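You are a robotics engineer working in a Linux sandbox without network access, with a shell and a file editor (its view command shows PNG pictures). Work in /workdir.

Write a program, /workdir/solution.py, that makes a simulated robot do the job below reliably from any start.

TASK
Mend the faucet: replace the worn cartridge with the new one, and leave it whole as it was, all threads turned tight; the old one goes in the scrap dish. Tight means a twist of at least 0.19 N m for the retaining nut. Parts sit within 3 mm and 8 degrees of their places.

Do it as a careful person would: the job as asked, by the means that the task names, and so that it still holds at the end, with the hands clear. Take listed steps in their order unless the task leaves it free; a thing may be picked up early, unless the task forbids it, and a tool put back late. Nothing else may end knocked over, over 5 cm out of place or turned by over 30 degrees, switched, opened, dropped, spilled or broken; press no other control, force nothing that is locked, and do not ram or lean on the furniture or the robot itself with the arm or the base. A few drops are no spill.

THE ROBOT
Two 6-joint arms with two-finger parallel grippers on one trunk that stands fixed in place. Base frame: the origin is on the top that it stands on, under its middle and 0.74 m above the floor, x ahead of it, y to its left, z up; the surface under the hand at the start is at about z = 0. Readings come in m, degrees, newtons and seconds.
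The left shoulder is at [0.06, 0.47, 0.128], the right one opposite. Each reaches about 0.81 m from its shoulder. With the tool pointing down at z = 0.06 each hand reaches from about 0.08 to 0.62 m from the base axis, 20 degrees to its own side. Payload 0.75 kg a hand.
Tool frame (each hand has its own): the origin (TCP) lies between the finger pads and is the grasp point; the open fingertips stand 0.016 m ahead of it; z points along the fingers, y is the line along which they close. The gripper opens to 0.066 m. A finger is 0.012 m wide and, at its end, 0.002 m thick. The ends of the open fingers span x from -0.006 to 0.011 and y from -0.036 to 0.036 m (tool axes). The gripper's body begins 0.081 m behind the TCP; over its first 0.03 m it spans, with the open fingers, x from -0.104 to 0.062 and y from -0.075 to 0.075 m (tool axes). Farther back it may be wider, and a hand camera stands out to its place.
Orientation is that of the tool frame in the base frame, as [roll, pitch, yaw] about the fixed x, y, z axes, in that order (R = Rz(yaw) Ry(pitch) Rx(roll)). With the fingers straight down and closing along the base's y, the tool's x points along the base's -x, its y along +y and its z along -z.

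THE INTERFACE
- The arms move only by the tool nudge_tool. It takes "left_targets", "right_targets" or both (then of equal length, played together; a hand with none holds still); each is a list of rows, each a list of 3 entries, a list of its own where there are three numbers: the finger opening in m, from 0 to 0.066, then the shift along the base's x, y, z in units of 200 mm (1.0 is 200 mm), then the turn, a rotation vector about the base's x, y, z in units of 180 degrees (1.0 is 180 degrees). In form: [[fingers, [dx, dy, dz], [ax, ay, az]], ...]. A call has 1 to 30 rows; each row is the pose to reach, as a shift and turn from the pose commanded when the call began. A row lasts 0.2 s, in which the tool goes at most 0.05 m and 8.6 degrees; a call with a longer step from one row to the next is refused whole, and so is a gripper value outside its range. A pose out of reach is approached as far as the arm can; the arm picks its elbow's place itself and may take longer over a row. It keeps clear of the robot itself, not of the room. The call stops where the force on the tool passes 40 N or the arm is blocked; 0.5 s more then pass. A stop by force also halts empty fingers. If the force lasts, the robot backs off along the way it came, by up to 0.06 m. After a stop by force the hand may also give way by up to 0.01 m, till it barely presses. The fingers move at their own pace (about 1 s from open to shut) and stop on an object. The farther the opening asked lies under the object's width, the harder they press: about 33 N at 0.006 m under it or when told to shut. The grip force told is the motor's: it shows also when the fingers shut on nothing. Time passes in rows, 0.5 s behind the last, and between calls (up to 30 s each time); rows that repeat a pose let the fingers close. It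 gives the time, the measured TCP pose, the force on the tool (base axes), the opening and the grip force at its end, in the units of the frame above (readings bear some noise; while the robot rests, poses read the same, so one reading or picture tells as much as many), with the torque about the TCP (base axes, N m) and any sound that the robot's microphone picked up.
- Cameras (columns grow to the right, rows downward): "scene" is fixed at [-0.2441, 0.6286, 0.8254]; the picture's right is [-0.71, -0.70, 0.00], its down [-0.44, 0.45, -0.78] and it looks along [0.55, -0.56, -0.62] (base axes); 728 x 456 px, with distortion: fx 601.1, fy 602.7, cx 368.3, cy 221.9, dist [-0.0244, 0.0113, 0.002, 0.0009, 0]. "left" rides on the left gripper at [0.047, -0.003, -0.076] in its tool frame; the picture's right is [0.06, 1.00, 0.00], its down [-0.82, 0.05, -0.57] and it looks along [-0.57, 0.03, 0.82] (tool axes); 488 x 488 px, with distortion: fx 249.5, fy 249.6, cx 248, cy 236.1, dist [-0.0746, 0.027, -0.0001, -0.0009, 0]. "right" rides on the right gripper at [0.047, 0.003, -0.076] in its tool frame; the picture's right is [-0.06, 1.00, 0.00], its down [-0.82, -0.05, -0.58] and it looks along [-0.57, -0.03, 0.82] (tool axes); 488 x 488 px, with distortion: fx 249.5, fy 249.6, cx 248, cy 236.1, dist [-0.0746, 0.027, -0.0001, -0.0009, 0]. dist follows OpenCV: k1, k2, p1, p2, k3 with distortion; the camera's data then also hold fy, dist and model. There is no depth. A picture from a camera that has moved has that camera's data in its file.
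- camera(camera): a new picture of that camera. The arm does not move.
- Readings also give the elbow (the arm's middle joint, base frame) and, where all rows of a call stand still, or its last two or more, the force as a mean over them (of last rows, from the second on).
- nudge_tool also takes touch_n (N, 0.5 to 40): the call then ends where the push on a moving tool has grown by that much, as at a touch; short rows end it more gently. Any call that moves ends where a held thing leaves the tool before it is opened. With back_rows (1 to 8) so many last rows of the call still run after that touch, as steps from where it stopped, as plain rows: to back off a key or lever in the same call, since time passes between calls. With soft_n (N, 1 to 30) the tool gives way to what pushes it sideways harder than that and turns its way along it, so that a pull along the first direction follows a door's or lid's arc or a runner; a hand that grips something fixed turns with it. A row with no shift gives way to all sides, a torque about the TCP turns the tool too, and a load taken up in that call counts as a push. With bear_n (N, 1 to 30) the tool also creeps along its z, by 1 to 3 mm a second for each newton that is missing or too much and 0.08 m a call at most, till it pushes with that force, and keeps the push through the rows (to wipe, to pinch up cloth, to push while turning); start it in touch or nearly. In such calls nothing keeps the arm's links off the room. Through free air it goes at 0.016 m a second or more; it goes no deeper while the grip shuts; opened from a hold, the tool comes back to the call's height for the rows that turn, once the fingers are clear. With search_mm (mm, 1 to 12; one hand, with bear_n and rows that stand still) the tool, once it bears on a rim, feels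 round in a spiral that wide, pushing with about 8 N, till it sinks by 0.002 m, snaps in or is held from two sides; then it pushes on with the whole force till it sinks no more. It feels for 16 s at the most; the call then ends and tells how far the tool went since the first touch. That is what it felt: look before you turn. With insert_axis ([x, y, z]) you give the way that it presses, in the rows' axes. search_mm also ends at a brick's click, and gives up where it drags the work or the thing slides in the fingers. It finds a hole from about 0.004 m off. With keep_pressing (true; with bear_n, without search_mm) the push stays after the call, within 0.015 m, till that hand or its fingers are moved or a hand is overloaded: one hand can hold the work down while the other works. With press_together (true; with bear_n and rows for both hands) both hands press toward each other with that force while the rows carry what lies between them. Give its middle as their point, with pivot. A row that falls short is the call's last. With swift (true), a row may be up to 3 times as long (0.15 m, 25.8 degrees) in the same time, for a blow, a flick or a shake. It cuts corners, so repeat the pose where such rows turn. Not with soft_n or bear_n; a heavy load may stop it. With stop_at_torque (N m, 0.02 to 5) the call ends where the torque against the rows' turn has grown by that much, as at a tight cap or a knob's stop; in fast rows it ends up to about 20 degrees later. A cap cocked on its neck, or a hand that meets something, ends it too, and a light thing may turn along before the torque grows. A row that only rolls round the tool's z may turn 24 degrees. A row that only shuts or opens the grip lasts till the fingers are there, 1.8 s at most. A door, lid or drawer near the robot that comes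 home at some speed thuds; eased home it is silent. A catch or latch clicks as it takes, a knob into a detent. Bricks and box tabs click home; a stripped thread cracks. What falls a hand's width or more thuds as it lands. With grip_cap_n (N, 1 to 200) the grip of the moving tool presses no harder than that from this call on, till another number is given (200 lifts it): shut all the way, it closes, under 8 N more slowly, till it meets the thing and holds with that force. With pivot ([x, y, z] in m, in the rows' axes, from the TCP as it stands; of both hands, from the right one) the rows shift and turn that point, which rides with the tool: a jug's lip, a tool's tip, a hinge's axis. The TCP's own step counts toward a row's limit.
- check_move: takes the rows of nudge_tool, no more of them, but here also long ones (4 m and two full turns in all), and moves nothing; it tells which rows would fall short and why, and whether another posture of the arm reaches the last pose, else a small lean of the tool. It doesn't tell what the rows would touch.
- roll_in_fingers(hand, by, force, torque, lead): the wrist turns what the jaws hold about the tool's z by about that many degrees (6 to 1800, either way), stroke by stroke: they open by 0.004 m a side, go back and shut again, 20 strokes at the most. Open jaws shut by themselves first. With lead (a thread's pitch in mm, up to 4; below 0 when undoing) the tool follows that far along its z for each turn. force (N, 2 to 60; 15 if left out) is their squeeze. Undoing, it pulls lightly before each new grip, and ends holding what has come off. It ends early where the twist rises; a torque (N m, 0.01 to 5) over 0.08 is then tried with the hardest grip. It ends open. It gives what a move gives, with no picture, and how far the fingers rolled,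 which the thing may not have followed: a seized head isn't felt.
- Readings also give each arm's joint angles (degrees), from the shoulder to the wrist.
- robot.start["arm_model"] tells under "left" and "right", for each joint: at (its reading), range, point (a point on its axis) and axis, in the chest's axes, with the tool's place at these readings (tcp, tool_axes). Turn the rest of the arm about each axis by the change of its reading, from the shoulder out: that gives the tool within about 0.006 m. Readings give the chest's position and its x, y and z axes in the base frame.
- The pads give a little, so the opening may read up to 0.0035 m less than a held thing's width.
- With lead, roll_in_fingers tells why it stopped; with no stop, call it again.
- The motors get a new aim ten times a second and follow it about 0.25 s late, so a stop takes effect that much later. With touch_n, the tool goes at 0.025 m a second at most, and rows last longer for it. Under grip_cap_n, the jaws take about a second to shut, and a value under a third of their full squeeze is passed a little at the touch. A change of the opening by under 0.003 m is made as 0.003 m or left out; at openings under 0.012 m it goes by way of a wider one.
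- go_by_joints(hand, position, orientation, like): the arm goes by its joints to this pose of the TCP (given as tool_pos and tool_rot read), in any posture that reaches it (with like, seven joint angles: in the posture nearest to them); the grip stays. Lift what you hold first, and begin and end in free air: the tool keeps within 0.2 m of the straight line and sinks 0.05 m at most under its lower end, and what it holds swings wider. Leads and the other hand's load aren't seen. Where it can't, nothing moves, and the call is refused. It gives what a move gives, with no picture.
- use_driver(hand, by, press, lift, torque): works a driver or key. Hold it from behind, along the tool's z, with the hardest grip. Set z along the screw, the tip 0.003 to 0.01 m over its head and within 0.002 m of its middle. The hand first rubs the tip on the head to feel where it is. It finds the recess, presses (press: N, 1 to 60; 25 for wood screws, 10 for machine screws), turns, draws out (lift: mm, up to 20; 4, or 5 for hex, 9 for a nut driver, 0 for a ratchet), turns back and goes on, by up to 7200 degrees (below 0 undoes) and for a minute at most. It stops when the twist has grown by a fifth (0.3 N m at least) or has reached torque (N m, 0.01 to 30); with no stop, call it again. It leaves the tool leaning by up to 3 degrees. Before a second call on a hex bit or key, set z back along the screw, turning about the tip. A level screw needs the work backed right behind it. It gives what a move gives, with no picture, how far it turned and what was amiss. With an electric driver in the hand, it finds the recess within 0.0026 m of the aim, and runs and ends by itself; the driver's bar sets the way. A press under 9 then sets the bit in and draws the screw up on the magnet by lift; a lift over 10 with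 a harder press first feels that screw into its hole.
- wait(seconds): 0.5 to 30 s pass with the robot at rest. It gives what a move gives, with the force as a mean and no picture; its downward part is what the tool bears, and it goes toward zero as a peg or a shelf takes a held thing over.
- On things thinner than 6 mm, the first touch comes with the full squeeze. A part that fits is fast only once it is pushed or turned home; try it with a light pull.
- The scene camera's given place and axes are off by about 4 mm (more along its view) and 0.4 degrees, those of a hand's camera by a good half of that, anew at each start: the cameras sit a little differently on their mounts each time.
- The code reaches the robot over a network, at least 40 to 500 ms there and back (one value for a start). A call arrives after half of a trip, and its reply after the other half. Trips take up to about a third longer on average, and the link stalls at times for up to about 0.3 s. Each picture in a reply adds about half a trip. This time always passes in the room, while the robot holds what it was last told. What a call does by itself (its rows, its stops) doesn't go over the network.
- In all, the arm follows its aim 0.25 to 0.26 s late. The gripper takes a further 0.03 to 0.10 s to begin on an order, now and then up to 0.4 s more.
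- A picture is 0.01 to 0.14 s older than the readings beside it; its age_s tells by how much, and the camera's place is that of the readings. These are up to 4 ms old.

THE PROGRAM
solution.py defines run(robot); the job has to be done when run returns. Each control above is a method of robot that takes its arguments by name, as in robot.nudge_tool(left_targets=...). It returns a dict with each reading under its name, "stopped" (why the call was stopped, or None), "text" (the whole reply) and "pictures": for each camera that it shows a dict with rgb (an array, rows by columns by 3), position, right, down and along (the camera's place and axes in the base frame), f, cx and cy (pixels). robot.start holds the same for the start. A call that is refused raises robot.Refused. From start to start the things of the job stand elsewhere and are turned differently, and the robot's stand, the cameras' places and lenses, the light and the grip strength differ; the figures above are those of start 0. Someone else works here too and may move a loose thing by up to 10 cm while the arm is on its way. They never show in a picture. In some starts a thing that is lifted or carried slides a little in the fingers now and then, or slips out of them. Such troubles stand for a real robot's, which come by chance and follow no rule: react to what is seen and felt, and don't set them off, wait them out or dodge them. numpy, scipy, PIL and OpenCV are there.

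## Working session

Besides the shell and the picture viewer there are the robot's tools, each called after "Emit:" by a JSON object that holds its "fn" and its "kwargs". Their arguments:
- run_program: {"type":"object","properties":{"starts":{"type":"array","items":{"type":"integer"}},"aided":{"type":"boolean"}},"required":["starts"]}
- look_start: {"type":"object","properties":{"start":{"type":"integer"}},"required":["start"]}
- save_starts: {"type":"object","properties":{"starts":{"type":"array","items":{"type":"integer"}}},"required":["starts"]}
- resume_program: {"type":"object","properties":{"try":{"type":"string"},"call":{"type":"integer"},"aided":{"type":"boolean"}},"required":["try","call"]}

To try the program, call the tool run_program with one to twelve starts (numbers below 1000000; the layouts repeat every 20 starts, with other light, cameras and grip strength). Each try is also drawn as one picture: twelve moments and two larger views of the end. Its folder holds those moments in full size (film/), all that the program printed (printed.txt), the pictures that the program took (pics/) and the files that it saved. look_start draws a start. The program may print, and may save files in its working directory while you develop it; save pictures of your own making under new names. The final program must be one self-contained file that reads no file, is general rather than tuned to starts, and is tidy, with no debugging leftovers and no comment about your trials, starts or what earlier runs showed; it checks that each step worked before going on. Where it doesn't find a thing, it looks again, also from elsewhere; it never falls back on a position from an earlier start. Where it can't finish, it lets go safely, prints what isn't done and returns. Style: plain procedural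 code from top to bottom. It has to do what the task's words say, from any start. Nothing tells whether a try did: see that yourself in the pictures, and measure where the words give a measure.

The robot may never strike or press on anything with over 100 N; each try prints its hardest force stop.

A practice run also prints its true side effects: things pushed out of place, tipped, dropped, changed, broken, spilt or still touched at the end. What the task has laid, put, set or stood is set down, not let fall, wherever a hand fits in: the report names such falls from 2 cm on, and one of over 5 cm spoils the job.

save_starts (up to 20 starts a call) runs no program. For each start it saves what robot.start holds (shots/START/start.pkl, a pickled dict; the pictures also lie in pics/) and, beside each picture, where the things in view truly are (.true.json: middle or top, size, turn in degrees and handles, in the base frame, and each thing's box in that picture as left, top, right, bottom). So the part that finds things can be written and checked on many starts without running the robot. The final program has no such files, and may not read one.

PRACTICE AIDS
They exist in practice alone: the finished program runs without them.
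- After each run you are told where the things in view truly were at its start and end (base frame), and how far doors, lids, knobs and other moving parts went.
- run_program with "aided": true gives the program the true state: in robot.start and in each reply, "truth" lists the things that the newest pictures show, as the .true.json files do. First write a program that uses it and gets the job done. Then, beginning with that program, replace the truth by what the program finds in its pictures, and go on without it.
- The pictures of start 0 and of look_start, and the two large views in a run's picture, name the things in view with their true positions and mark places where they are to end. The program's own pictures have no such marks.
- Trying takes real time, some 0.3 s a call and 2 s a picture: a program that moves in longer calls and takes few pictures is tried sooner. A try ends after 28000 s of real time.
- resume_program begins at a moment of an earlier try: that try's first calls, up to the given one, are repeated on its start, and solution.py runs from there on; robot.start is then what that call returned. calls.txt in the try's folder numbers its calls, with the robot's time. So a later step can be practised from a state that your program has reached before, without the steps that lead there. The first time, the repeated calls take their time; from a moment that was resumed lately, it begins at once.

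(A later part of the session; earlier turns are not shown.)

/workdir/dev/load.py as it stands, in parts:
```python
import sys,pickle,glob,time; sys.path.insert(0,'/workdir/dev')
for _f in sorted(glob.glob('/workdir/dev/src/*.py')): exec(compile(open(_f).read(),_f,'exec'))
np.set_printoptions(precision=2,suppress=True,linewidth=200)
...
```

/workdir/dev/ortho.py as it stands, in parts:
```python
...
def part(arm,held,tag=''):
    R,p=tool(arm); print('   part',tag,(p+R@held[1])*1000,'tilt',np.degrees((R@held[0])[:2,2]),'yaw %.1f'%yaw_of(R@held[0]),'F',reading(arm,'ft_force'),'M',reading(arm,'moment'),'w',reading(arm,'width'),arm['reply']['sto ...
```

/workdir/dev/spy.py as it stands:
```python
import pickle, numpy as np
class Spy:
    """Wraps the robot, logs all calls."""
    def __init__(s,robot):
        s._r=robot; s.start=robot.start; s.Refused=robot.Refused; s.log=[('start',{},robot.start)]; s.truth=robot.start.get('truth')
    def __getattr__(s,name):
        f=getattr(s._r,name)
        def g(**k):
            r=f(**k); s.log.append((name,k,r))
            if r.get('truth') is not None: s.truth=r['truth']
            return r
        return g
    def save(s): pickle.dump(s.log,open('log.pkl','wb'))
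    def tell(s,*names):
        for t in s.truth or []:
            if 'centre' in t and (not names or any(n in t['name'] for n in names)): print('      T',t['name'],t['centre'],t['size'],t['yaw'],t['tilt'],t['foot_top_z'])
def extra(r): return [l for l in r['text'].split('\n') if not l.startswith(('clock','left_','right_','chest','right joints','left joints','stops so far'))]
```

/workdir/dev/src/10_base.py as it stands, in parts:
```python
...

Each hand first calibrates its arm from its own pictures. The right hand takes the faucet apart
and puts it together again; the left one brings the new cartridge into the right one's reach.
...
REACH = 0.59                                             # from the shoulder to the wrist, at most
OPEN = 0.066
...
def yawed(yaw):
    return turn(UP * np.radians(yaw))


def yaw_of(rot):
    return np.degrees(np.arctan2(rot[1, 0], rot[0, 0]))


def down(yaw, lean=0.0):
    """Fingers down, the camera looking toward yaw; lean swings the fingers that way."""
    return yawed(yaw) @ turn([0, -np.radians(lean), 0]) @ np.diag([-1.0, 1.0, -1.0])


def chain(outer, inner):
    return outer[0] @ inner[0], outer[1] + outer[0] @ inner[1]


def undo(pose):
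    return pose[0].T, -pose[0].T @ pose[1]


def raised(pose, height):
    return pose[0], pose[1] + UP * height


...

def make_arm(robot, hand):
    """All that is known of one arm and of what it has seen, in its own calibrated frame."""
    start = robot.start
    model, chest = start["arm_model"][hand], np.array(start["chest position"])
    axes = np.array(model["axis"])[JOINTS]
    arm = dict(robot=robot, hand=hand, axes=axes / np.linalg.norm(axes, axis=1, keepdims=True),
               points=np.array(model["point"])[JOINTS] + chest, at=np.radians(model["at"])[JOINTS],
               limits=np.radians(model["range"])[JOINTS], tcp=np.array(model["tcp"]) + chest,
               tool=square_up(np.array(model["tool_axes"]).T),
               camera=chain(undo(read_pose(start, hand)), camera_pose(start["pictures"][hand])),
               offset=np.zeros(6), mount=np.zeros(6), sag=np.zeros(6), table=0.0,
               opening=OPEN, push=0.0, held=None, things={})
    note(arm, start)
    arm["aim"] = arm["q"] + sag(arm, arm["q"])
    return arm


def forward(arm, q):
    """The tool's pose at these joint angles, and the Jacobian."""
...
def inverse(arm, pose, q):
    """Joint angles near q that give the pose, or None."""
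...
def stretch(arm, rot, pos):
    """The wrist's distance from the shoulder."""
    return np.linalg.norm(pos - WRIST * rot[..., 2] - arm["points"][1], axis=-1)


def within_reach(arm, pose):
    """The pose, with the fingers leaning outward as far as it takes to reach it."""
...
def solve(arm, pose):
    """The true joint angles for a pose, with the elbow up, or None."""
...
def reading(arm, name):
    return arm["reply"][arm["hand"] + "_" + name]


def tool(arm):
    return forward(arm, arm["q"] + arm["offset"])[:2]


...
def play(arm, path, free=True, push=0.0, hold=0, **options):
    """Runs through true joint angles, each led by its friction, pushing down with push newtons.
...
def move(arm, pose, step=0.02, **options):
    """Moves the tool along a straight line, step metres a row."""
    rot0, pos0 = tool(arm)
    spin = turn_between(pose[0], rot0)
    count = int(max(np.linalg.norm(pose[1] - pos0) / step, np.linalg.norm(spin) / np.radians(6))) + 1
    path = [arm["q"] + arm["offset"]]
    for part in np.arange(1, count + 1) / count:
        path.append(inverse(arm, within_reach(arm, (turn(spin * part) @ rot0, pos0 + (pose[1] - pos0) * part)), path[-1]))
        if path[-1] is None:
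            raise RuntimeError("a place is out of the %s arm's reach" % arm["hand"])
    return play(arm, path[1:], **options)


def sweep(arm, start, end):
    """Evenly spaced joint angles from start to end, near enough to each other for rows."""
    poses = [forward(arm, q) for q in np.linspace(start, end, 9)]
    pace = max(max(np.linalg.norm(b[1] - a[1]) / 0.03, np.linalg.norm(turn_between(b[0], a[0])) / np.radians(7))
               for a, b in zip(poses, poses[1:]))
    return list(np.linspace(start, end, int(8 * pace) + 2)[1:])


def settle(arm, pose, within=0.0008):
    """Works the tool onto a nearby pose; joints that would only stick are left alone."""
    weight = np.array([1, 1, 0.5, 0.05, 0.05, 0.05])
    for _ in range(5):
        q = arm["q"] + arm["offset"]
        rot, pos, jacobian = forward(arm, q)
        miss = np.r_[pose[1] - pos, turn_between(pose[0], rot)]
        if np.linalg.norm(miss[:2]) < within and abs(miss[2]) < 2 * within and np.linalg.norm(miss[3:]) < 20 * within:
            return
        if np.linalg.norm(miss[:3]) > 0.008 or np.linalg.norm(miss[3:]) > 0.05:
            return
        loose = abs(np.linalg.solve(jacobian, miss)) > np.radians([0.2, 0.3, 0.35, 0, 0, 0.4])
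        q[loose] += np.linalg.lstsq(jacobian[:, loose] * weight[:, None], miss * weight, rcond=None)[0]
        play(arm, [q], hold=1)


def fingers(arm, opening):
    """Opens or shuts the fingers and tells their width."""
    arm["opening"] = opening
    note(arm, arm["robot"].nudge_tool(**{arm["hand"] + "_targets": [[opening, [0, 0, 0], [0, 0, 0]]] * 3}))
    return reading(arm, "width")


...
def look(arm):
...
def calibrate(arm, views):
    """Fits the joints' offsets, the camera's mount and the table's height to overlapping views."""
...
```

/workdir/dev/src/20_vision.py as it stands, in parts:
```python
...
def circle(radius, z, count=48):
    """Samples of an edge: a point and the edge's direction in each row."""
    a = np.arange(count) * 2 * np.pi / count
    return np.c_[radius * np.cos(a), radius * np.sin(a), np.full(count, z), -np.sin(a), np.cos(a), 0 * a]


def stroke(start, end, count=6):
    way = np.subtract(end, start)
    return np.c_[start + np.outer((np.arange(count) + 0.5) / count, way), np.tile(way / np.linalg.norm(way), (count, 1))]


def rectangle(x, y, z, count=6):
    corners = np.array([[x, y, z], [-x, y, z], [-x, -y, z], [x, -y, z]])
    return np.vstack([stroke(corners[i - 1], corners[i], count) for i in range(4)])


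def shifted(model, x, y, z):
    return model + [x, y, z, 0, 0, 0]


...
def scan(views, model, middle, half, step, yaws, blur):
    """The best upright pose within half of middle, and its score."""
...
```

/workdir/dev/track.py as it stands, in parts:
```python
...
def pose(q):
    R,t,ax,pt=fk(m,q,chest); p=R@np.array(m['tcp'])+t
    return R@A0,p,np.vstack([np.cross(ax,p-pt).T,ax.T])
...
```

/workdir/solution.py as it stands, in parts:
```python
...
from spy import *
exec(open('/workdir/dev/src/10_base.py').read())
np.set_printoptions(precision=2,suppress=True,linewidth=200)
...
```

View /workdir/v/a.png

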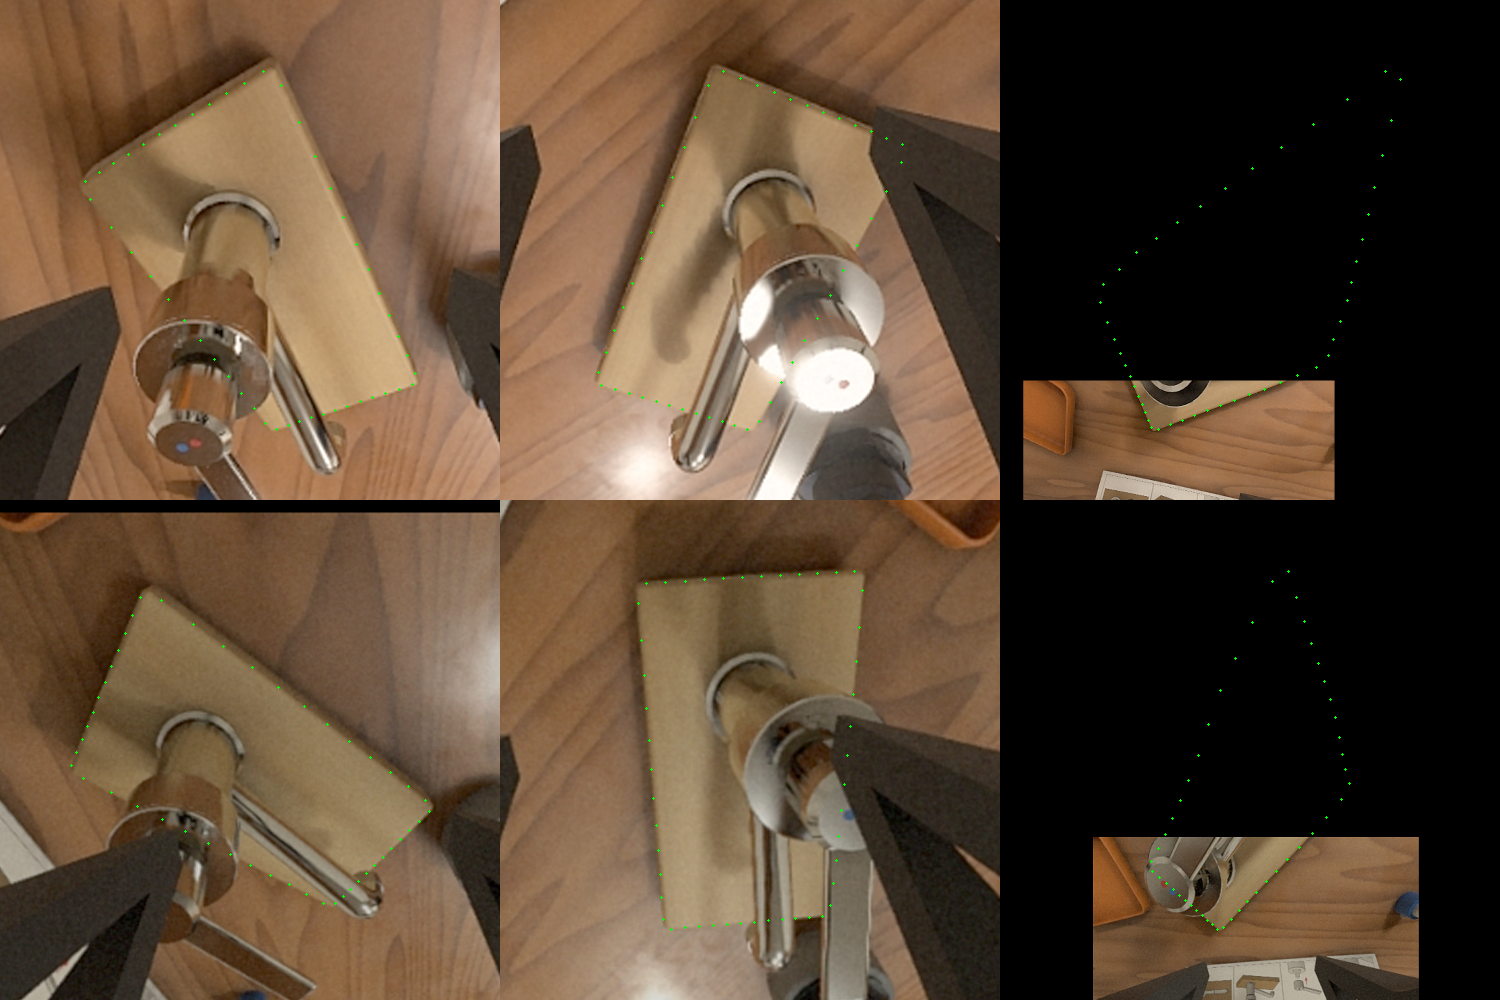

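```bash
cd /workdir; cat > dev/src/25_things.py <<'E'


# ---------------------------------------------------------------- the things, each from the middle of its foot

# The faucet's parts from the bottom up, and the height at which each one sits.
SEATS = {"cartridge": 0.105, "ring": 0.145, "nut": 0.123, "shroud": 0.126, "handle": 0.169}
SOCKET = np.vstack([circle(0.0215, 0.128), circle(0.018, 0.128)])
NECK = np.vstack([circle(0.012, 0.0585, 32), rectangle(0.006, 0.004, 0.084)])
EDGES = {
    "faucet": shifted(rectangle(0.1193, 0.0644, 0.0305, 12), -0.05, 0, 0),
    "dish": rectangle(0.0637, 0.0535, 0.027, 10),
    "card": np.vstack([stroke([-0.2115, y, z], [0.2115, y, z], 14) for y, z in [(-0.097, 0), (0.047, 0.265)]]
                      + [stroke([x, -0.097, 0], [x, 0.047, 0.265], 10) for x in (-0.2115, 0.2115)]),
    "cartridge": np.vstack([circle(0.0175, 0.040), NECK]),
    "ring": np.vstack([circle(0.0194, 0.008), circle(0.0125, 0.0075, 32)]),
    "nut": np.vstack([circle(0.0255, 0.0325), circle(0.0127, 0.032, 32)]),
    "shroud": np.vstack([circle(0.0295, 0.033), circle(0.0135, 0.032, 32)]),
    "handle": np.vstack([circle(0.013, 0.028), circle(0.0158, 0.0245, 16),
                         stroke([-0.0725, 0.008, 0.0358], [-0.0725, -0.008, 0.0358])]
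                        + [stroke([-0.02, y, 0.0268], [-0.0725, y, 0.0358], 14) for y in (0.008, -0.008)]
                        + [shifted(circle(0.002, 0.0282, 8), 0, y, 0) for y in (0.00295, -0.00295)])}

# The room that things take, as upright rounded boxes: x, y, half length, half width, rounding, top.
BOXES = {
    "table": [[0, 0, 1, 1, 0, 0]],
    "robot": [[0, 0, 0, 0, 0.04, 1], [0, 0, 0, 0, 0.06, 0.1], [0.06, 0.47, 0, 0, 0.1, 0.15], [0.06, -0.47, 0, 0, 0.1, 0.15]],
    "walls": [[0.7, 0, 0.08, 1, 0, 1], [0, -0.7, 1, 0.09, 0, 1], [0, 0.7, 1, 0.09, 0, 1]],
    "faucet": [[-0.05, 0, 0.12, 0.065, 0, 0.031], [0, 0, 0, 0, 0.027, 0.129], [-0.08, 0, 0.06, 0, 0.012, 0.125]],
    "dish": [[0, 0, 0.065, 0.055, 0, 0.028]],
    "card": [[0, 0.012 * i, 0.212, 0.097 - 0.012 * i, 0, 0.0442 * (i + 1)] for i in range(6)],
    "scrap": [[0, 0, 0, 0, 0.03, 0.09]],
    "cartridge": [[0, 0, 0, 0, 0.021, 0.04], [0, 0, 0, 0, 0.012, 0.084]],
    "ring": [[0, 0, 0, 0, 0.02, 0.008]],
    "nut": [[0, 0, 0, 0, 0.026, 0.033]],
    "shroud": [[0, 0, 0, 0, 0.03, 0.034]],
    "handle": [[0, 0, 0, 0, 0.016, 0.028], [-0.035, 0, 0, 0, 0.016, 0.034], [-0.062, 0, 0, 0, 0.016, 0.039]]}

# The room that half a hand takes, as balls in the tool frame: x, y, z, radius, share of the opening in y.
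BALLS = np.array([[0.002, 0.003, 0.008, 0.009, 0.5], [0, 0.008, -0.015, 0.018, 0.5], [0, 0.012, -0.045, 0.028, 0.5],
                  [0, 0.055, -0.083, 0.025, 0], [0, 0, -0.085, 0.03, 0], [0.047, 0, -0.08, 0.016, 0],
                  [-0.06, 0, -0.12, 0.03, 0], [-0.098, 0, -0.11, 0.03, 0], [0, 0, -0.13, 0.045, 0], [0, 0, -0.19, 0.045, 0]])

# How each hand takes a part: the TCP's height over its foot, the fingers' lean, their opening before
# and their width after shutting, and the yaws of the tool against the part's, the handiest first.
ANY_WAY = [180, 150, 210, 120, 240, 90, 270, 60, 300, 30, 330, 0]
GRIPS = {
    ("right", "handle"): (0.020, 0, 0.055, 0.0278, [180, 0]),
    ("right", "shroud"): (0.023, 0, OPEN, 0.0572, ANY_WAY),
    ("right", "nut"): (0.023, 0, OPEN, 0.0496, ANY_WAY),
    ("right", "ring"): (0.0178, 0, 0.06, 0.038, ANY_WAY),
    ("right", "cartridge"): (0.080, 0, 0.04, 0.007, [180, 0]),
    ("left", "cartridge"): (0.051, 35, 0.055, 0.0226, range(0, 360, 15))}


def seat(arm, name):
    return raised(arm["things"]["faucet"], SEATS[name])


def faucet_top(arm):
    """The edges that show on top of the faucet as it now stands."""
    if not arm["stack"]:
        return SOCKET
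    top = arm["stack"][-1]
    model = shifted(EDGES[top], 0, 0, SEATS[top])
    return model if top in ("cartridge", "handle") else np.vstack([model, shifted(NECK, 0, 0, SEATS["cartridge"])])
E
cat > dev/src/30_travel.py <<'E'


# ---------------------------------------------------------------- keeping clear

MARGIN = 0.02


def clearance(arm, poses, skip=(), opening=None):
    """For each tool pose, the least gap from the hand and what it holds to all things but those in skip."""
    half = BALLS[:, :3] + np.outer(BALLS[:, 4], [0, max(arm["opening"] if opening is None else opening, reading(arm, "width")), 0])
    points, balls, discs = np.vstack([half, half * [1, -1, 1]]), np.tile(BALLS[:, 3], 2), np.zeros(2 * len(half))
    if arm["held"]:
        boxes, (rot, pos) = np.array(BOXES[arm["held"]]), arm["in hand"]
        points = np.vstack([points, boxes[:, :3] @ rot.T + pos])
        balls, discs = np.r_[balls, 0 * boxes[:, 4]], np.r_[discs, boxes[:, 4]]
    rots, places = map(np.array, zip(*poses))
    points = points @ np.swapaxes(rots, 1, 2) + places[:, None]
    least = np.ones(len(poses))
    for name, (rot, pos) in list(arm["things"].items()) + [(name, seat(arm, name)) for name in arm["stack"]]:
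        if name not in skip:
            local = (points - pos) @ rot
            for x, y, length, width, rounding, top in BOXES[name]:
                aside = np.linalg.norm(np.maximum(abs(local[..., :2] - [x, y]) - [length, width], 0), axis=2) - rounding - discs
                gap = np.hypot(np.maximum(aside, 0), np.maximum(local[..., 2] - top, 0)) - balls
                least = np.minimum(least, gap.min(1))
    return least


def elbow_room(arm, q):
    """How much farther the elbow may swing out beside the shoulder."""
    return 0.09 - np.sign(arm["points"][0][1]) * 0.306 * np.sin(q[0]) * np.sin(q[1])


def room(arm, pose, skip=(), opening=None):
    """The least gap at a tool pose; far below zero where the arm can't take it or can't rise from it."""
    above = solve(arm, within_reach(arm, raised(pose, 0.05)))
    if above is None or stretch(arm, *pose) > REACH or solve(arm, pose) is None:
        return -1.0
    return min(clearance(arm, [pose], skip, opening)[0], elbow_room(arm, above))


def travel(arm, pose):
    """Takes the tool to a pose: straight up, across as low as is safe, and straight down."""
    here, plans = tool(arm), []
    for height in max(here[1][2], pose[1][2]) + np.arange(0, 0.3, 0.015):
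        over_here, over_there = [within_reach(arm, (rot, np.r_[pos[:2], height])) for rot, pos in (here, pose)]
        start, end = inverse(arm, over_here, joints(arm)), solve(arm, over_there)
        if height > 0.36 or start is None or end is None:
            break
        for corner in ((start + end) / 2, np.r_[start[:5], end[5]], np.r_[end[:5], start[5]]):
            path = sweep(arm, start, corner) + sweep(arm, corner, end)
            gap = min(clearance(arm, [forward(arm, q)[:2] for q in [start] + path]).min(), *[elbow_room(arm, q) for q in path])
            plans.append((min(gap, MARGIN), -len(plans), over_here, path))
        if max(plans)[0] == MARGIN:
            break
    if not plans or max(plans)[0] <= 0.003:
        raise RuntimeError("the %s hand finds no free way" % arm["hand"])
    over_here, path = max(plans)[2:]
    return ((over_here[1][2] < here[1][2] + 0.004 or move(arm, over_here)) and play(arm, path)
            and (over_here[1][2] < pose[1][2] + 0.004 or move(arm, pose)))
E
python3 - <<'E'
p='/workdir/dev/src/10_base.py'; s=open(p).read()
s=s.replace('''opening=OPEN, push=0.0, held=None, things={})''','''opening=OPEN, push=0.0, held=None, stack=[], things={})''')
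s=s.replace('''def tool(arm):
    return forward(arm, arm["q"] + arm["offset"])[:2]''','''def joints(arm):
    return arm["q"] + arm["offset"]


def tool(arm):
    return forward(arm, joints(arm))[:2]''')
s=s.replace('''path = [arm["q"] + arm["offset"]]''','path = [joints(arm)]').replace('''        q = arm["q"] + arm["offset"]
''','''        q = joints(arm)
''')
open(p,'w').write(s)
E
grep -n "heard\|def push\|def screw\|def tighten" dev/*.py | head; sed -n 1,200p dev/exp.py | head -70; ls runs/0*/solution.py | head -30 >/dev/null; grep -l "snap\|push=" runs/*/solution.py
```

```text
import pickle
from core import *
from spy import *
np.set_printoptions(precision=2,suppress=True,linewidth=200)
def state(arm,tag=''):
    r=arm['reply']; R,p=tool(arm); h=arm['hand']
    print(tag,'p',p*1000,'tilt',np.degrees(R[:2,2]),'yaw %.1f'%np.degrees(np.arctan2(-R[1,0],-R[0,0])),'F',r[h+'_ft_force'],'M',r[h+'_moment'],'w',r[h+'_width'],r[h+'_grip_force'],r['stopped'],r['clock'],extra(r))
def grip(robot,arm,w,**k):
    arm['opening']=w
    note(arm,robot.nudge_tool(**{arm['hand']+'_targets':[[w,[0,0,0],[0,0,0]]]*3},**k)); state(arm,'grip %.3f'%w)
def keep(name,*a): pickle.dump(a,open('/workdir/dev/%s.pkl'%name,'wb'))
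def fetch(name): return pickle.load(open('/workdir/dev/%s.pkl'%name,'rb'))
def dots(view,guess):
    c=project(view,guess); rgb=cv2.GaussianBlur(view['rgb'].astype(np.float32),(0,0),1)+8
    yy,xx=np.mgrid[:488,:488]; near=np.hypot(xx-c[0],yy-c[1])<35; out=[]
    for s in (rgb[...,2]-rgb[...,0], rgb[...,0]+rgb[...,2]*0.9-2.1*rgb[...,1]):
        s=(s-cv2.GaussianBlur(s,(0,0),5))*near
        y,x=np.unravel_index(s.argmax(),s.shape); w=np.maximum(s-0.4*s.max(),0)*(np.hypot(xx-x,yy-y)<7)
        out.append([(w*xx).sum()/w.sum(),(w*yy).sum()/w.sum()])
        near=np.hypot(xx-out[0][0],yy-out[0][1])<20
    return out
def tri(views,pix):
    A=np.zeros((3,3));b=np.zeros(3)
    for v,u in zip(views,pix):
        d=v['rot']@local_rays(v,[u])[0]; M=np.eye(3)-np.outer(d,d); A+=M; b+=M@v['pos']
    x=np.linalg.solve(A,b); return x,np.array([np.linalg.norm(project(v,x)-u) for v,u in zip(views,pix)])
def spin(robot,arm,by,rise=0,step=8,**k):
    n=int(np.ceil(abs(by)/step)); R,p=forward(arm,arm['q']); z=R[:,2]*-1
    rows=[[arm['opening'],[0,0,rise*(i+1)/n/0.2],(z*by*(i+1)/n/180).tolist()] for i in range(n)]
    return note(arm,robot.nudge_tool(**{arm['hand']+'_targets':rows},**k))

def resume(robot,name,opening):
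    robot=Spy(robot); got=fetch(name); arm=got[0]; note(arm,robot.wait(seconds=0.5)); arm['opening']=opening
    arm.setdefault('sag',np.zeros(6)); arm['aim']=arm['q']+sag(arm,arm['q'])
    return (robot,)+got
runs/021_start0/solution.py
```

```bash
cd /workdir; cat runs/021_start0/solution.py | cut -c1-240; cut -c1-250 runs/021_start0/printed.txt | grep -v "^      T" | tail -32
```

```text
import sys; sys.path.insert(0,'/workdir/dev')
from ortho import *
def run(robot):
    robot,arm,c,held=resume(robot,'s1',0.0); T=arm['table']; fy=-62
    R,p=tool(arm); held=R.T@yawed(fy),np.array([0.0003,0,0.0203]); part(arm,held)
    move(robot,arm,*placed(held,fy,c+[0,0,0.170]),step=0.002,free=False); part(arm,held)
    q=arm['q']
    for F in (8,12,16,20,24,28,32):
        play(robot,arm,[q]*3,free=False,push=F,hold=2); part(arm,held,F); look(robot,arm); robot.tell('handle')
    for F in (0,-3,-6):
        play(robot,arm,[q]*5,free=False,push=F,hold=2); part(arm,held,F)
    play(robot,arm,[q]*3,free=False)
    grip(robot,arm,0.066); R,p=tool(arm); move(robot,arm,R,p+[0,0,0.05]); look(robot,arm); robot.tell('handle','body')
    robot.save()
   part  [215.88 -84.34 174.02] tilt [-0. -0.] yaw -62.0 F [-0.2, 2.2, 2.1] M [-0.15, 0.0, -0.04] w 0.0278 None []
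   part  [215.85 -84.16 171.3 ] tilt [0.1  0.05] yaw -61.9 F [-1.8, 0.0, 6.3] M [-0.07, 0.02, -0.08] w 0.0278 None []
   part 8 [215.93 -84.14 171.19] tilt [ 0.14 -0.04] yaw -61.9 F [-1.5, -0.7, 9.9] M [0.0, -0.17, -0.05] w 0.0278 None []
   part 12 [215.95 -84.16 171.  ] tilt [0.1  0.05] yaw -61.9 F [0.4, 1.0, 16.1] M [-0.13, -0.03, -0.01] w 0.0278 None []
   part 16 [215.7  -83.75 170.07] tilt [ 0.23 -0.  ] yaw -61.9 F [0.9, 3.6, 19.1] M [-0.08, -0.2, -0.05] w 0.0278 None ['heard: snap']
   part 20 [215.61 -83.87 169.98] tilt [0.19 0.09] yaw -61.9 F [0.1, 2.0, 24.3] M [-0.16, -0.06, 0.0] w 0.0276 None []
   part 24 [215.58 -83.9  169.76] tilt [0.28 0.13] yaw -61.9 F [-3.2, -6.5, 20.0] M [0.08, -0.21, -0.05] w 0.0276 None []
   part 28 [215.59 -83.92 169.57] tilt [0.24 0.22] yaw -61.9 F [-0.3, 1.8, 29.4] M [-0.17, -0.11, -0.05] w 0.0276 None []
   part 32 [215.21 -84.1  159.47] tilt [0.48 1.41] yaw -61.7 F [0.5, 2.7, 23.3] M [0.06, -0.52, 0.18] w 0.0252 None []
   part 0 [215.2  -84.08 159.46] tilt [0.52 1.32] yaw -61.7 F [1.0, 6.3, -6.4] M [0.04, -0.24, 0.1] w 0.0252 None []
   part -3 [215.2  -84.08 159.46] tilt [0.52 1.32] yaw -61.7 F [1.6, 5.4, -10.1] M [-0.03, -0.49, 0.04] w 0.0252 None []
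   part -6 [215.2  -84.08 159.46] tilt [0.52 1.32] yaw -61.7 F [1.9, 7.4, -13.5] M [-0.01, -0.36, 0.09] w 0.0252 None []
grip 0.066 p [215.59 -84.1  186.58] tilt [-0.11 -0.85] yaw 117.2 F [-0.1, -2.3, -2.6] M [0.06, -0.01, 0.01] w 0.0656 0.1 None 957.6 []
```

```bash
cd /workdir; python3 - <<'E'
p='/workdir/dev/src/25_things.py'; s=open(p).read()
a=s.index('# How each hand takes'); b=s.index('def seat(')
s=s[:a]+'''# How each hand takes a part: the TCP's place behind its axis and over its foot, the fingers' lean, their
# opening before and their width after shutting, and the tool's yaws against the part's, the handiest first.
ANY_WAY = [180, 150, 210, 120, 240, 90, 270, 60, 300, 30, 330, 0]
GRIPS = {
    ("right", "handle"): dict(back=0, height=0.020, lean=0, opening=0.055, width=0.0278, yaws=[180, 0]),
    ("right", "shroud"): dict(back=0, height=0.023, lean=0, opening=OPEN, width=0.0572, yaws=ANY_WAY),
    ("right", "nut"): dict(back=0, height=0.023, lean=0, opening=OPEN, width=0.0496, yaws=ANY_WAY),
    ("right", "ring"): dict(back=0, height=0.0178, lean=0, opening=0.06, width=0.038, yaws=ANY_WAY),
    ("right", "cartridge"): dict(back=0, height=0.080, lean=0, opening=0.04, width=0.007, yaws=[180, 0]),
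    ("left", "cartridge"): dict(back=0.004, height=0.059, lean=35, opening=0.055, width=0.0226,
                                yaws=[(yaw + 210) % 360 for yaw in ANY_WAY])}


def stance(grip, yaw):
    """The tool's pose in the frame of the part that it grips."""
    return down(yaw, grip["lean"]), yawed(yaw) @ [-grip["back"], 0, grip["height"]]


'''+s[b:]
s+='''

def top_height(arm, name):
    """How high a thing reaches; for the faucet, with the parts that are on it."""
    return max([box[5] for box in BOXES[name]] + [SEATS[part] + top_height(arm, part) for part in arm["stack"] if name == "faucet"])
'''
open(p,'w').write(s)
E
cat >> dev/src/30_travel.py <<'E'


def roomiest(options, gap, enough, what):
    """The first option whose gap is enough, or else the one with the widest gap."""
    best, widest = None, 0.003
    for option in options:
        width = gap(option)
        if width > widest:
            best, widest = option, width
        if width >= enough:
            break
    if best is None:
        raise RuntimeError("there is no room " + what)
    return best


def bearing(arm, pos):
    """The direction from the shoulder to a place."""
    return np.degrees(np.arctan2(*(pos - arm["points"][0])[1::-1]))


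def own_side(arm, x, y, z, yaw, lean):
    """A pose given for the right hand, mirrored if it is the left one's."""
    side = -np.sign(arm["points"][0][1])
    return down(side * yaw, lean), np.array([x, side * y, z])
E
cat > dev/src/35_seeing.py <<'E'


# ---------------------------------------------------------------- keeping track of the things

HOME = (0.30, -0.42, 0.28, 0, 0)
SURVEY = [(0.28, -0.38, 0.27, -30, -10), (0.26, -0.27, 0.27, 20, 0), (0.30, -0.18, 0.27, 0, 0),
          (0.27, -0.06, 0.26, 10, 10), (0.18, -0.06, 0.26, 60, -10), (0.19, -0.14, 0.26, 90, 10),
          (0.30, -0.10, 0.26, 140, -10), (0.34, -0.27, 0.25, 100, -15), (0.30, -0.31, 0.16, 50, 0),
          (0.26, -0.33, 0.15, -10, -5)]

# How each thing is searched for: the grid's step, the yaws, and the score that counts as seen.
SEARCH = {"faucet": (0.008, np.arange(-180, 180, 6), 0.3), "dish": (0.008, np.arange(-180, 0, 10), 0.4),
          "card": (0.01, np.arange(-120, -59, 3), 0.25), "cartridge": (0.003, np.arange(-180, 0, 60), 0.45),
          "ring": (0.003, [0], 0.5), "nut": (0.003, [0], 0.5), "shroud": (0.003, [0], 0.5),
          "handle": (0.004, np.arange(0, 360, 8), 0.45)}


def swing(arm, pose):
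    """Goes by the joints to a pose, high over everything."""
    if not play(arm, sweep(arm, joints(arm), solve(arm, pose))):
        raise RuntimeError("the %s arm is blocked" % arm["hand"])


def survey(arm):
    """Looks over the arm's half of the table and calibrates the arm on what it sees."""
    views = []
    for place in SURVEY:
        swing(arm, own_side(arm, *place))
        views.append(look(arm))
    if calibrate(arm, views)[0] < 100:
        raise RuntimeError("the %s camera sees too little to calibrate its arm" % arm["hand"])
    for name in ("table", "robot", "walls"):
        arm["things"][name] = np.eye(3), UP * arm["table"]
    return views


def spot(arm, views, name, near, half):
    """Searches the views for a thing around a place and notes where it most likely is."""
    step, yaws, _ = SEARCH[name]
    model = EDGES[name][::2]
    if name == "faucet":
        model = np.vstack([model, faucet_top(arm)[::6]])
    pose, _ = scan(views, model, [near[0], near[1], arm["table"]], half, step, yaws, 400 * step)
    arm["things"][name] = pose


def sight(arm, name, view, spread):
    """Corrects a thing's pose from a close view, and tells whether it is there."""
    pose, model, twist = arm["things"][name], EDGES[name], np.radians(np.ptp(SEARCH[name][1][:2])) / 2
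    if name == "faucet":
        pose = fit([view], model, pose, [spread, spread, 0, 0, 0, 5 * spread])[0][0], pose[1]
        model, twist = faucet_top(arm), 0
    pose, score = fit([view], model, pose, [spread, spread, 0, 0, 0, twist * spread / 0.004])
    if score >= SEARCH[name][2]:
        arm["things"][name] = pose
    return score >= SEARCH[name][2]


def search(arm, name):
    """Looks from several sides for a thing that isn't at its place."""
    place, views = arm["things"][name][1], []
    for yaw in bearing(arm, place) + np.array([40, -30, -100]):
        over = [within_reach(arm, (down(yaw), np.r_[place[:2] + share * (np.array([0.3, arm["points"][0][1] / 2]) - place[:2]), 0.26]))
                for share in np.arange(0, 1.1, 0.2)]
        travel(arm, roomiest(over, lambda pose: room(arm, raised(pose, -0.01)), MARGIN, "to look for the " + name))
        views.append(look(arm))
    spot(arm, views, name, place, 0.15)


def visit(arm, name, viewpoint):
    """Goes to the pose that viewpoint() gives and finds the thing from there, searching where it has moved."""
    for _ in range(4):
        if not travel(arm, viewpoint()):
            return False
        if sight(arm, name, look(arm), 0.004):
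            return True
        search(arm, name)
    raise RuntimeError("the %s isn't found" % name)
E
cat > dev/src/40_handling.py <<'E'


# ---------------------------------------------------------------- taking and putting

def part_pose(arm, name):
    return seat(arm, name) if name in arm["stack"] else arm["things"][name]


def grip_pose(arm, name):
    """The handiest tool pose for taking a part that has room both here and on the faucet."""
    grip, skip = GRIPS[arm["hand"], name], ["table", name]
    on_faucet = ["faucet"] + arm["stack"]

    def gap(grasp):
        here = room(arm, chain(part_pose(arm, name), grasp), skip + on_faucet * (name in arm["stack"]), grip["opening"])
        there = room(arm, chain(seat(arm, name), grasp), skip + on_faucet) if arm["hand"] == "right" else here
        return min(here, there)

    return chain(part_pose(arm, name), roomiest([stance(grip, yaw) for yaw in grip["yaws"]], gap, MARGIN, "to take the " + name))


def over(arm, name, pose):
    """The pose, raised till the fingers and what they hold are well above a thing."""
    hangs = np.linalg.norm(arm["in hand"][1]) if arm["held"] else 0.016
    height = arm["table"] + top_height(arm, name) + hangs + MARGIN + 0.002
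    return within_reach(arm, raised(pose, max(height - pose[1][2], 0.03)))


def straddle(arm, name):
    """Brings the open fingers down around a part; tells whether it is between them."""
    thing = "faucet" if name in arm["stack"] else name
    arm["opening"] = GRIPS[arm["hand"], name]["opening"]
    if not visit(arm, thing, lambda: over(arm, thing, grip_pose(arm, name))):
        return False
    goal = grip_pose(arm, name)
    grasp = chain(undo(part_pose(arm, name)), goal)
    if not (move(arm, over(arm, thing, goal)) and move(arm, goal, step=0.008) and sight(arm, thing, look(arm), 0.0015)):
        return False
    settle(arm, chain(part_pose(arm, name), grasp))
    return True


def has_width(arm, name):
    return abs(reading(arm, "width") - GRIPS[arm["hand"], name]["width"]) < 0.003


def note_grip(arm, name, pose):
    """Notes how a part that still stands at about this pose sits in the shut fingers."""
    rot, pos = tool(arm)
    if name == "cartridge" and arm["hand"] == "right":
        pose = yawed(yaw_of(pose[0]) + (yaw_of(rot @ pose[0].T) + 90) % 180 - 90) , pose[1]
    seen, score = fit([look(arm)], EDGES[name], pose, [0.001, 0.001, 0, 0, 0, 0.03 * (name == "handle")])
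    arm["held"], arm["in hand"] = name, chain(undo((rot, pos)), seen if score > 0.3 else pose)
    if name in arm["stack"]:
        arm["stack"].pop()
    else:
        del arm["things"][name]


def let_go(arm, opening):
    play(arm, [joints(arm)], free=False)
    fingers(arm, opening)
    arm["held"] = None


def lift_clear(arm, name):
    """Rises slowly and straight till the hand and its load are above a thing."""
    return move(arm, over(arm, name, tool(arm)), step=0.006)


def pick(arm, name):
    """Takes a part from the table or the faucet and lifts it."""
    for _ in range(4):
        thing = "faucet" if name in arm["stack"] else name
        if straddle(arm, name):
            if name == "nut" and thing == "faucet":
                unscrew(arm)
            fingers(arm, 0)
            if has_width(arm, name):
                note_grip(arm, name, raised(part_pose(arm, name), THREAD * (name == "nut" and thing == "faucet")))
                lift_clear(arm, thing if thing == "faucet" else "table")
                if has_width(arm, name):
                    return
                raise RuntimeError("the %s slipped out" % name)
            fingers(arm, OPEN)
        lift_clear(arm, thing)
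    raise RuntimeError("the %s can't be taken" % name)


def lower(arm, pose):
    """Lowers the held part toward a pose till it bears on something; tells how far above the pose that is."""
    goal = chain(pose, undo(arm["in hand"]))
    height = tool(arm)[1][2] - goal[1][2]
    for aim in np.linspace(height, -0.004, int(height / 0.008) + 3)[1:]:
        whole = move(arm, raised(goal, aim), step=0.003, free=False)
        height = tool(arm)[1][2] - goal[1][2]
        if not whole or height - aim > 0.003:
            break
    return height


def set_down(arm, pose, on="table"):
    """Stands the held part at a pose and withdraws the hand."""
    name, goal = arm["held"], chain(pose, undo(arm["in hand"]))
    if not (travel(arm, over(arm, on, goal)) and move(arm, raised(goal, 0.008), step=0.008) and has_width(arm, name)):
        raise RuntimeError("the %s slipped out" % name)
    lower(arm, pose)
    arm["things"][name] = pose[0], np.r_[chain(tool(arm), arm["in hand"])[1][:2], pose[1][2]]
    let_go(arm, GRIPS[arm["hand"], name]["opening"])
    lift_clear(arm, name)


def stands(arm, places, turns):
    """Poses for the held part at these places, with the tool turned by so much from the arm's direction."""
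    against = yaw_of(arm["in hand"][0].T) - 180
    return [(yawed(bearing(arm, place) + by - against), place) for place in places for by in turns]


def table_places(arm, near):
    """Places all over the table, the nearest first."""
    places = np.array([[x, y, arm["table"]] for x in np.arange(0.1, 0.53, 0.02) for y in np.arange(-0.5, 0.5, 0.02)])
    return places[np.argsort(np.linalg.norm(places[:, :2] - near[:2], axis=1))]


def standing_room(arm, pose):
    return room(arm, chain(pose, undo(arm["in hand"])), ["table"], OPEN)


def park(arm):
    """Stands the held part on a free place of the table, on the arm's own side."""
    side = np.sign(arm["points"][0][1])
    places = [place for place in table_places(arm, tool(arm)[1]) if side * place[1] > 0.15]
    set_down(arm, roomiest(stands(arm, places, (0, 60, -60)), lambda pose: standing_room(arm, pose), 0.04, "for the " + arm["held"]))


def peek(arm):
    """A pose from which the camera sees the faucet's top past the held part."""
    rot, pos = chain(seat(arm, arm["held"]), undo(arm["in hand"]))
    return over(arm, "faucet", (rot, pos - 0.04 * rot[:, 0]))


def mount(arm):
    """Lowers the held part onto its seat on the faucet and keeps hold of it."""
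    name = arm["held"]
    for _ in range(5):
        if not (visit(arm, "faucet", lambda: peek(arm)) and has_width(arm, name)):
            raise RuntimeError("the %s slipped out" % name)
        pose = raised(seat(arm, name), THREAD * (name == "nut"))
        goal = chain(pose, undo(arm["in hand"]))
        move(arm, over(arm, "faucet", goal))
        move(arm, raised(goal, ENTRY[name]), step=0.006)
        settle(arm, raised(goal, ENTRY[name]), 0.0005)
        if lower(arm, pose) < 0.003:
            return
        lift_clear(arm, "faucet")
    raise RuntimeError("the %s doesn't go onto its seat" % name)


def leave_mounted(arm):
    """Lets go of the part on the faucet and checks that it shows there."""
    name = arm["held"]
    let_go(arm, GRIPS["right", name]["opening"])
    arm["stack"].append(name)
    lift_clear(arm, "faucet")
    if not sight(arm, "faucet", look(arm), 0.003):
        raise RuntimeError("the %s doesn't show on the faucet" % name)
E
cat > dev/src/45_nut.py <<'E'


# ---------------------------------------------------------------- the nut and the handle

THREAD = 0.005                     # how much higher the nut sits on the start of its thread
STROKE = np.radians([-25, 155])    # the wrist's roll at the ends of a stroke; growing, it tightens
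ENTRY = {"cartridge": 0.028, "ring": 0.024, "nut": 0.03, "shroud": 0.035, "handle": 0.025}


def roll(arm, angle, **options):
    """Rolls the wrist alone to an angle."""
    start = joints(arm)
    count = int(abs(angle - start[5]) / np.radians(7.2)) + 1
    return play(arm, np.linspace(start, np.r_[start[:5], angle], count + 1)[1:], free=False, **options)


def regrip_nut(arm, angle):
    """Rolls the open fingers to an angle, centres them on the nut and shuts them; tells the nut's height over its seat."""
    play(arm, [joints(arm)], free=False)
    fingers(arm, OPEN)
    roll(arm, angle)
    pose, score = fit([look(arm)], EDGES["nut"], raised(seat(arm, "nut"), THREAD / 2), [0.002, 0.002, 0.002, 0, 0, 0])
    if score < SEARCH["nut"][2]:
        raise RuntimeError("the nut doesn't show between the fingers")
    faucet = arm["things"]["faucet"]
    arm["things"]["faucet"] = faucet[0], np.r_[pose[1][:2], faucet[1][2]]
    settle(arm, (down(yaw_of(tool(arm)[0]) + 180), pose[1] + UP * GRIPS["right", "nut"]["height"]))
    fingers(arm, 0)
    if not has_width(arm, "nut"):
        raise RuntimeError("the fingers don't shut on the nut")
    return pose[1][2] - seat(arm, "nut")[1][2]


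def unscrew(arm):
    """Turns the nut back, stroke by stroke, till it follows a light pull."""
    for _ in range(12):
        regrip_nut(arm, STROKE[1])
        roll(arm, STROKE[0])
        start = tool(arm)
        move(arm, raised(start, 0.005), step=0.002, free=False)
        rise = tool(arm)[1][2] - start[1][2]
        move(arm, start, step=0.002, free=False)
        if rise > 0.003:
            return
    raise RuntimeError("the nut doesn't come off")


def tighten(arm):
    """Screws the held nut down from the start of its thread till the twist is well over the one asked for."""
    roll(arm, STROKE[0], push=5)
    idle = []
    for _ in range(12):
        whole = roll(arm, STROKE[1], push=5, stop_at_torque=0.2)
        twist = reading(arm, "moment")[2]
        if idle and (not whole or twist > np.median(idle) + 0.1):
            for _ in range(8):
                if twist > np.median(idle) + 0.4 or joints(arm)[5] > STROKE[1] + 0.2:
                    break
                roll(arm, joints(arm)[5] + np.radians(4), push=5, hold=1)
                twist = reading(arm, "moment")[2]
            if twist > np.median(idle) + 0.3:
                return
        else:
            idle.append(twist)
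        regrip_nut(arm, STROKE[0])
    raise RuntimeError("the nut doesn't get tight")


def snap_on(arm):
    """Pushes the held handle down, harder and harder, till it is heard to snap onto the stem."""
    q = joints(arm)
    for force in range(10, 27, 4):
        play(arm, [q] * 3, free=False, push=force, hold=2)
        if "snap" in str(arm["reply"].get("heard")):
            return
    raise RuntimeError("the handle doesn't snap on")
E
cat > dev/src/50_job.py <<'E'


# ---------------------------------------------------------------- the job

def scrap(arm):
    """Stands the held cartridge in the dish."""
    def stand():
        place = arm["things"]["dish"][1] + UP * 0.004
        return roomiest(stands(arm, [place], (0, 45, -45, 90, -90)),
                        lambda pose: room(arm, chain(pose, undo(arm["in hand"])), ["table", "dish"]), MARGIN, "over the dish")

    if not visit(arm, "dish", lambda: raised(chain(stand(), undo(arm["in hand"])), 0.12)):
        raise RuntimeError("the worn cartridge slipped out")
    set_down(arm, stand(), "dish")
    arm["things"]["scrap"] = arm["things"].pop("cartridge")


def fetch(left, right):
    """The left hand stands the new cartridge where the right one can take it."""
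    views = survey(left)
    faucet = right["things"]["faucet"]
    left["things"]["faucet"], _ = scan(views, EDGES["faucet"], np.r_[faucet[1][:2], left["table"]], 0.048, 0.008,
                                       yaw_of(faucet[0]) + np.arange(-6, 7, 3), 3.0)
    to_left = chain(left["things"]["faucet"], undo(faucet))
    for name, pose in right["things"].items():
        left["things"].setdefault(name, chain(to_left, pose))
    spot(left, views, "cartridge", (0.28, 0.25), 0.18)
    pick(left, "cartridge")
    grip = GRIPS["right", "cartridge"]

    def gap(pose):
        for_right = [chain(undo(to_left), chain(pose, stance(grip, yaw))) for yaw in grip["yaws"][:1]]
        if stretch(right, *for_right[0]) > REACH - 0.02:
            return -1.0
        return min(standing_room(left, pose), max(room(right, tool_pose, ["table"], grip["opening"]) for tool_pose in for_right))

    places = table_places(left, tool(left)[1])
    set_down(left, roomiest(stands(left, places, (0, 25, -25)), gap, 0.03, "to hand the cartridge over"))
    right["things"]["cartridge"] = chain(undo(to_left), left["things"]["cartridge"])
    travel(left, own_side(left, *HOME))


def run(robot):
    right, left = make_arm(robot, "right"), make_arm(robot, "left")
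    swing(left, own_side(left, *HOME))
    right["stack"] = list(SEATS)
    views = survey(right)
    spot(right, views, "faucet", (0.22, -0.07), 0.16)
    spot(right, views, "dish", (0.3, -0.33), 0.16)
    spot(right, views, "card", (0.52, -0.03), 0.16)
    for name in ("handle", "shroud", "nut", "ring"):
        pick(right, name)
        park(right)
    pick(right, "cartridge")
    scrap(right)
    travel(right, own_side(right, *HOME))
    fetch(left, right)
    for name in SEATS:
        pick(right, name)
        mount(right)
        if name == "nut":
            tighten(right)
        if name == "handle":
            snap_on(right)
        leave_mounted(right)
    travel(right, own_side(right, *HOME))
E
cat > dev/harness.py <<'E'
"""Development: runs the source with a log of what it does."""
import sys,glob,pickle,traceback,os,time,zlib
import numpy as np, cv2
G={}
for _f in sorted(glob.glob('/workdir/dev/src/*.py')): exec(compile(open(_f).read(),_f,'exec'),G)
np.set_printoptions(precision=1,suppress=True,linewidth=220)
S=dict(n=0,depth=0,views=[],fits=[],truth={},arms={},robot=None)
LOG=open('log.txt','w')
def say(*a): print('%4d'%S['n'],' '*S['depth'],*a,file=LOG,flush=True)
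class Spy:
    def __init__(s,robot): s._r=robot; s.start=robot.start; s.Refused=robot.Refused; s.seen(robot.start)
    def seen(s,r):
        for t in r.get('truth') or []:
            if 'centre' not in t: continue
            old=S['truth'].get(t['name']); S['truth'][t['name']]=t
            if old and (np.linalg.norm(np.subtract(old['centre'],t['centre']))>0.0015 or abs(old['tilt']-t['tilt'])>1 or abs(old['yaw']-t['yaw'])>1.5):
                say('    T',t['name'],t['centre'],t['yaw'],t['tilt'],t['foot_top_z'])
    def __getattr__(s,name):
        f=getattr(s._r,name)
        def g(**k):
            r=f(**k); S['n']+=1; s.seen(r)
            if r.get('stopped'): say('    STOP',r['stopped'])
            if r.get('heard'): say('    HEARD',r['heard'])
            return r
        return g
def pose(p): return '%s y%.1f t%s'%(p[1]*1000,G['yaw_of'](p[0]),np.degrees(p[0][:2,2]))
def state(a):
    h=a['hand']; r=a['reply']
    return '%s F%s Mz %.2f w %.1f'%(pose(G['tool'](a)),np.array(r[h+'_ft_force']),r[h+'_moment'][2],r[h+'_width']*1000)
def short(x):
    if isinstance(x,str): return x
    if isinstance(x,(bool,np.bool_)): return str(x)
    if isinstance(x,(int,float)): return '%.4g'%x
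    if isinstance(x,tuple) and len(x)==2 and isinstance(x[0],np.ndarray) and x[0].shape==(3,3): return pose(x)
    if isinstance(x,tuple) and all(isinstance(k,(int,float)) for k in x): return str(x)
    return ''
def wrap(name,before=False,after=True):
    if name not in G: return
    f=G[name]
    def g(*a,**k):
        head=name+'('+', '.join(filter(None,map(short,a)))+')'
        if before: say(head,a[0]['hand']); S['depth']+=1
        try: r=f(*a,**k)
        finally: S['depth']-=before
        if after: say(head,'->',short(r),state(a[0]))
        return r
    G[name]=g
for n in 'pick park mount scrap fetch tighten unscrew snap_on leave_mounted search set_down survey recover stand_up regrasp refit fit_part take_off'.split(): wrap(n,True,False)
for n in 'travel settle fingers lower roll regrip_nut lift_clear'.split(): wrap(n)
def _look(arm,f=G['look']):
    v=f(arm); v['k']=len(S['views']); S['views'].append(dict({k:v[k] for k in ('q','dist','lens','rot','pos')},jpg=cv2.imencode('.png',v['rgb'])[1],n=S['n'],hand=arm['hand'],tool=G['tool'](arm),held=arm['held'],inhand=arm.get('in hand'),truth=dict(S['truth']))); return v
G['look']=_look
quiet=[0]
def _fit(views,model,p,spread,*a,f=G['fit'],**k):
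    r=f(views,model,p,spread,*a,**k)
    if not quiet[0]:
        say('  fit#%d v%s'%(len(S['fits']),[v['k'] for v in views]),len(model),'%.2f'%r[1],pose(r[0]),'d',(r[0][1]-p[1])*1000,'%.1f'%(G['yaw_of'](r[0][0]@p[0].T))); S['fits'].append(([v['k'] for v in views],model,p,r,spread))
    return r
G['fit']=_fit
def _scan(views,model,*a,f=G['scan']):
    quiet[0]=1; t=time.time(); r=f(views,model,*a); quiet[0]=0
    say('  scan#%d v%s'%(len(S['fits']),[v['k'] for v in views]),len(model),'%.2f'%r[1],pose(r[0]),'%.1fs'%(time.time()-t)); S['fits'].append(([v['k'] for v in views],model,r[0],r,None)); return r
G['scan']=_scan
def _cal(arm,views,f=G['calibrate']):
    r=f(arm,views); say('  calibrate',r,np.degrees(arm['offset']),arm['mount'][3:]*1000,'table %.1f'%(arm['table']*1000))
    for v in views: S['views'][v['k']].update(rot=v['rot'],pos=v['pos'])
    return r
G['calibrate']=_cal
def _arm(robot,hand,f=G['make_arm']):
    S['arms'][hand]=f(robot,hand); return S['arms'][hand]
G['make_arm']=_arm
def run(robot):
    t=time.time()
    try: G['run'](Spy(robot)); say('END')
    except Exception as e: say(traceback.format_exc()); print('FAILED',repr(e))
    print('calls',S['n'],'real %.0f s'%(time.time()-t))
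    pickle.dump(dict(views=S['views'],fits=S['fits'],arms={h:dict(a,robot=None,reply=None) for h,a in S['arms'].items()}),open('log.pkl','wb'))
E
cat > solution.py <<'E'
import sys; sys.path.insert(0,'/workdir/dev')
from harness import run
E
cd /tmp && python3 -c "
import sys; sys.path.insert(0,'/workdir/dev')
import harness"
```

```text
(no output)
```

Emit:
{"fn": "run_program", "kwargs": {"starts": [0], "aided": true}}

```text
start 0: the program ran to its end; ended at 431 s after 194 calls; force stops 0; side effects: mixer nut is still touched; picture: runs/023_start0/film.png
truly, at the start (base frame, m): faucet body middle [0.183, -0.034, 0.065], turned -61.0 degrees; new cartridge middle [0.241, 0.24, 0.042], turned -70.0 degrees; chrome shroud middle [0.207, -0.078, 0.143], turned -61.0 degrees; faucet handle middle [0.193, -0.053, 0.189], turned -61.0 degrees; scrap dish top [0.297, -0.31, 0.004], turned -111.0 degrees; scrap dish middle [0.297, -0.31, 0.014], turned -111.0 degrees
truly, at the end (base frame, m): faucet body middle [0.181, -0.038, 0.065], turned -62.0 degrees; new cartridge middle [0.241, 0.24, 0.042], turned -70.0 degrees; pressure ring middle [0.204, -0.083, 0.149], turned -63.0 degrees; chrome shroud middle [0.092, -0.198, 0.017], turned -97.0 degrees; retaining nut middle [0.204, -0.083, 0.145], turned -61.0 degrees; faucet handle middle [0.457, -0.349, 0.019], turned 140.0 degrees; worn cartridge middle [0.204, -0.083, 0.147], turned -63.0 degrees; scrap dish middle [0.297, -0.31, 0.014], turned -111.0 degrees; faucet leaflet middle [0.505, -0.005, 0.133], turned -93.0 degrees
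FAILED RuntimeError("the nut doesn't come off")
calls 194 real 231 s
```

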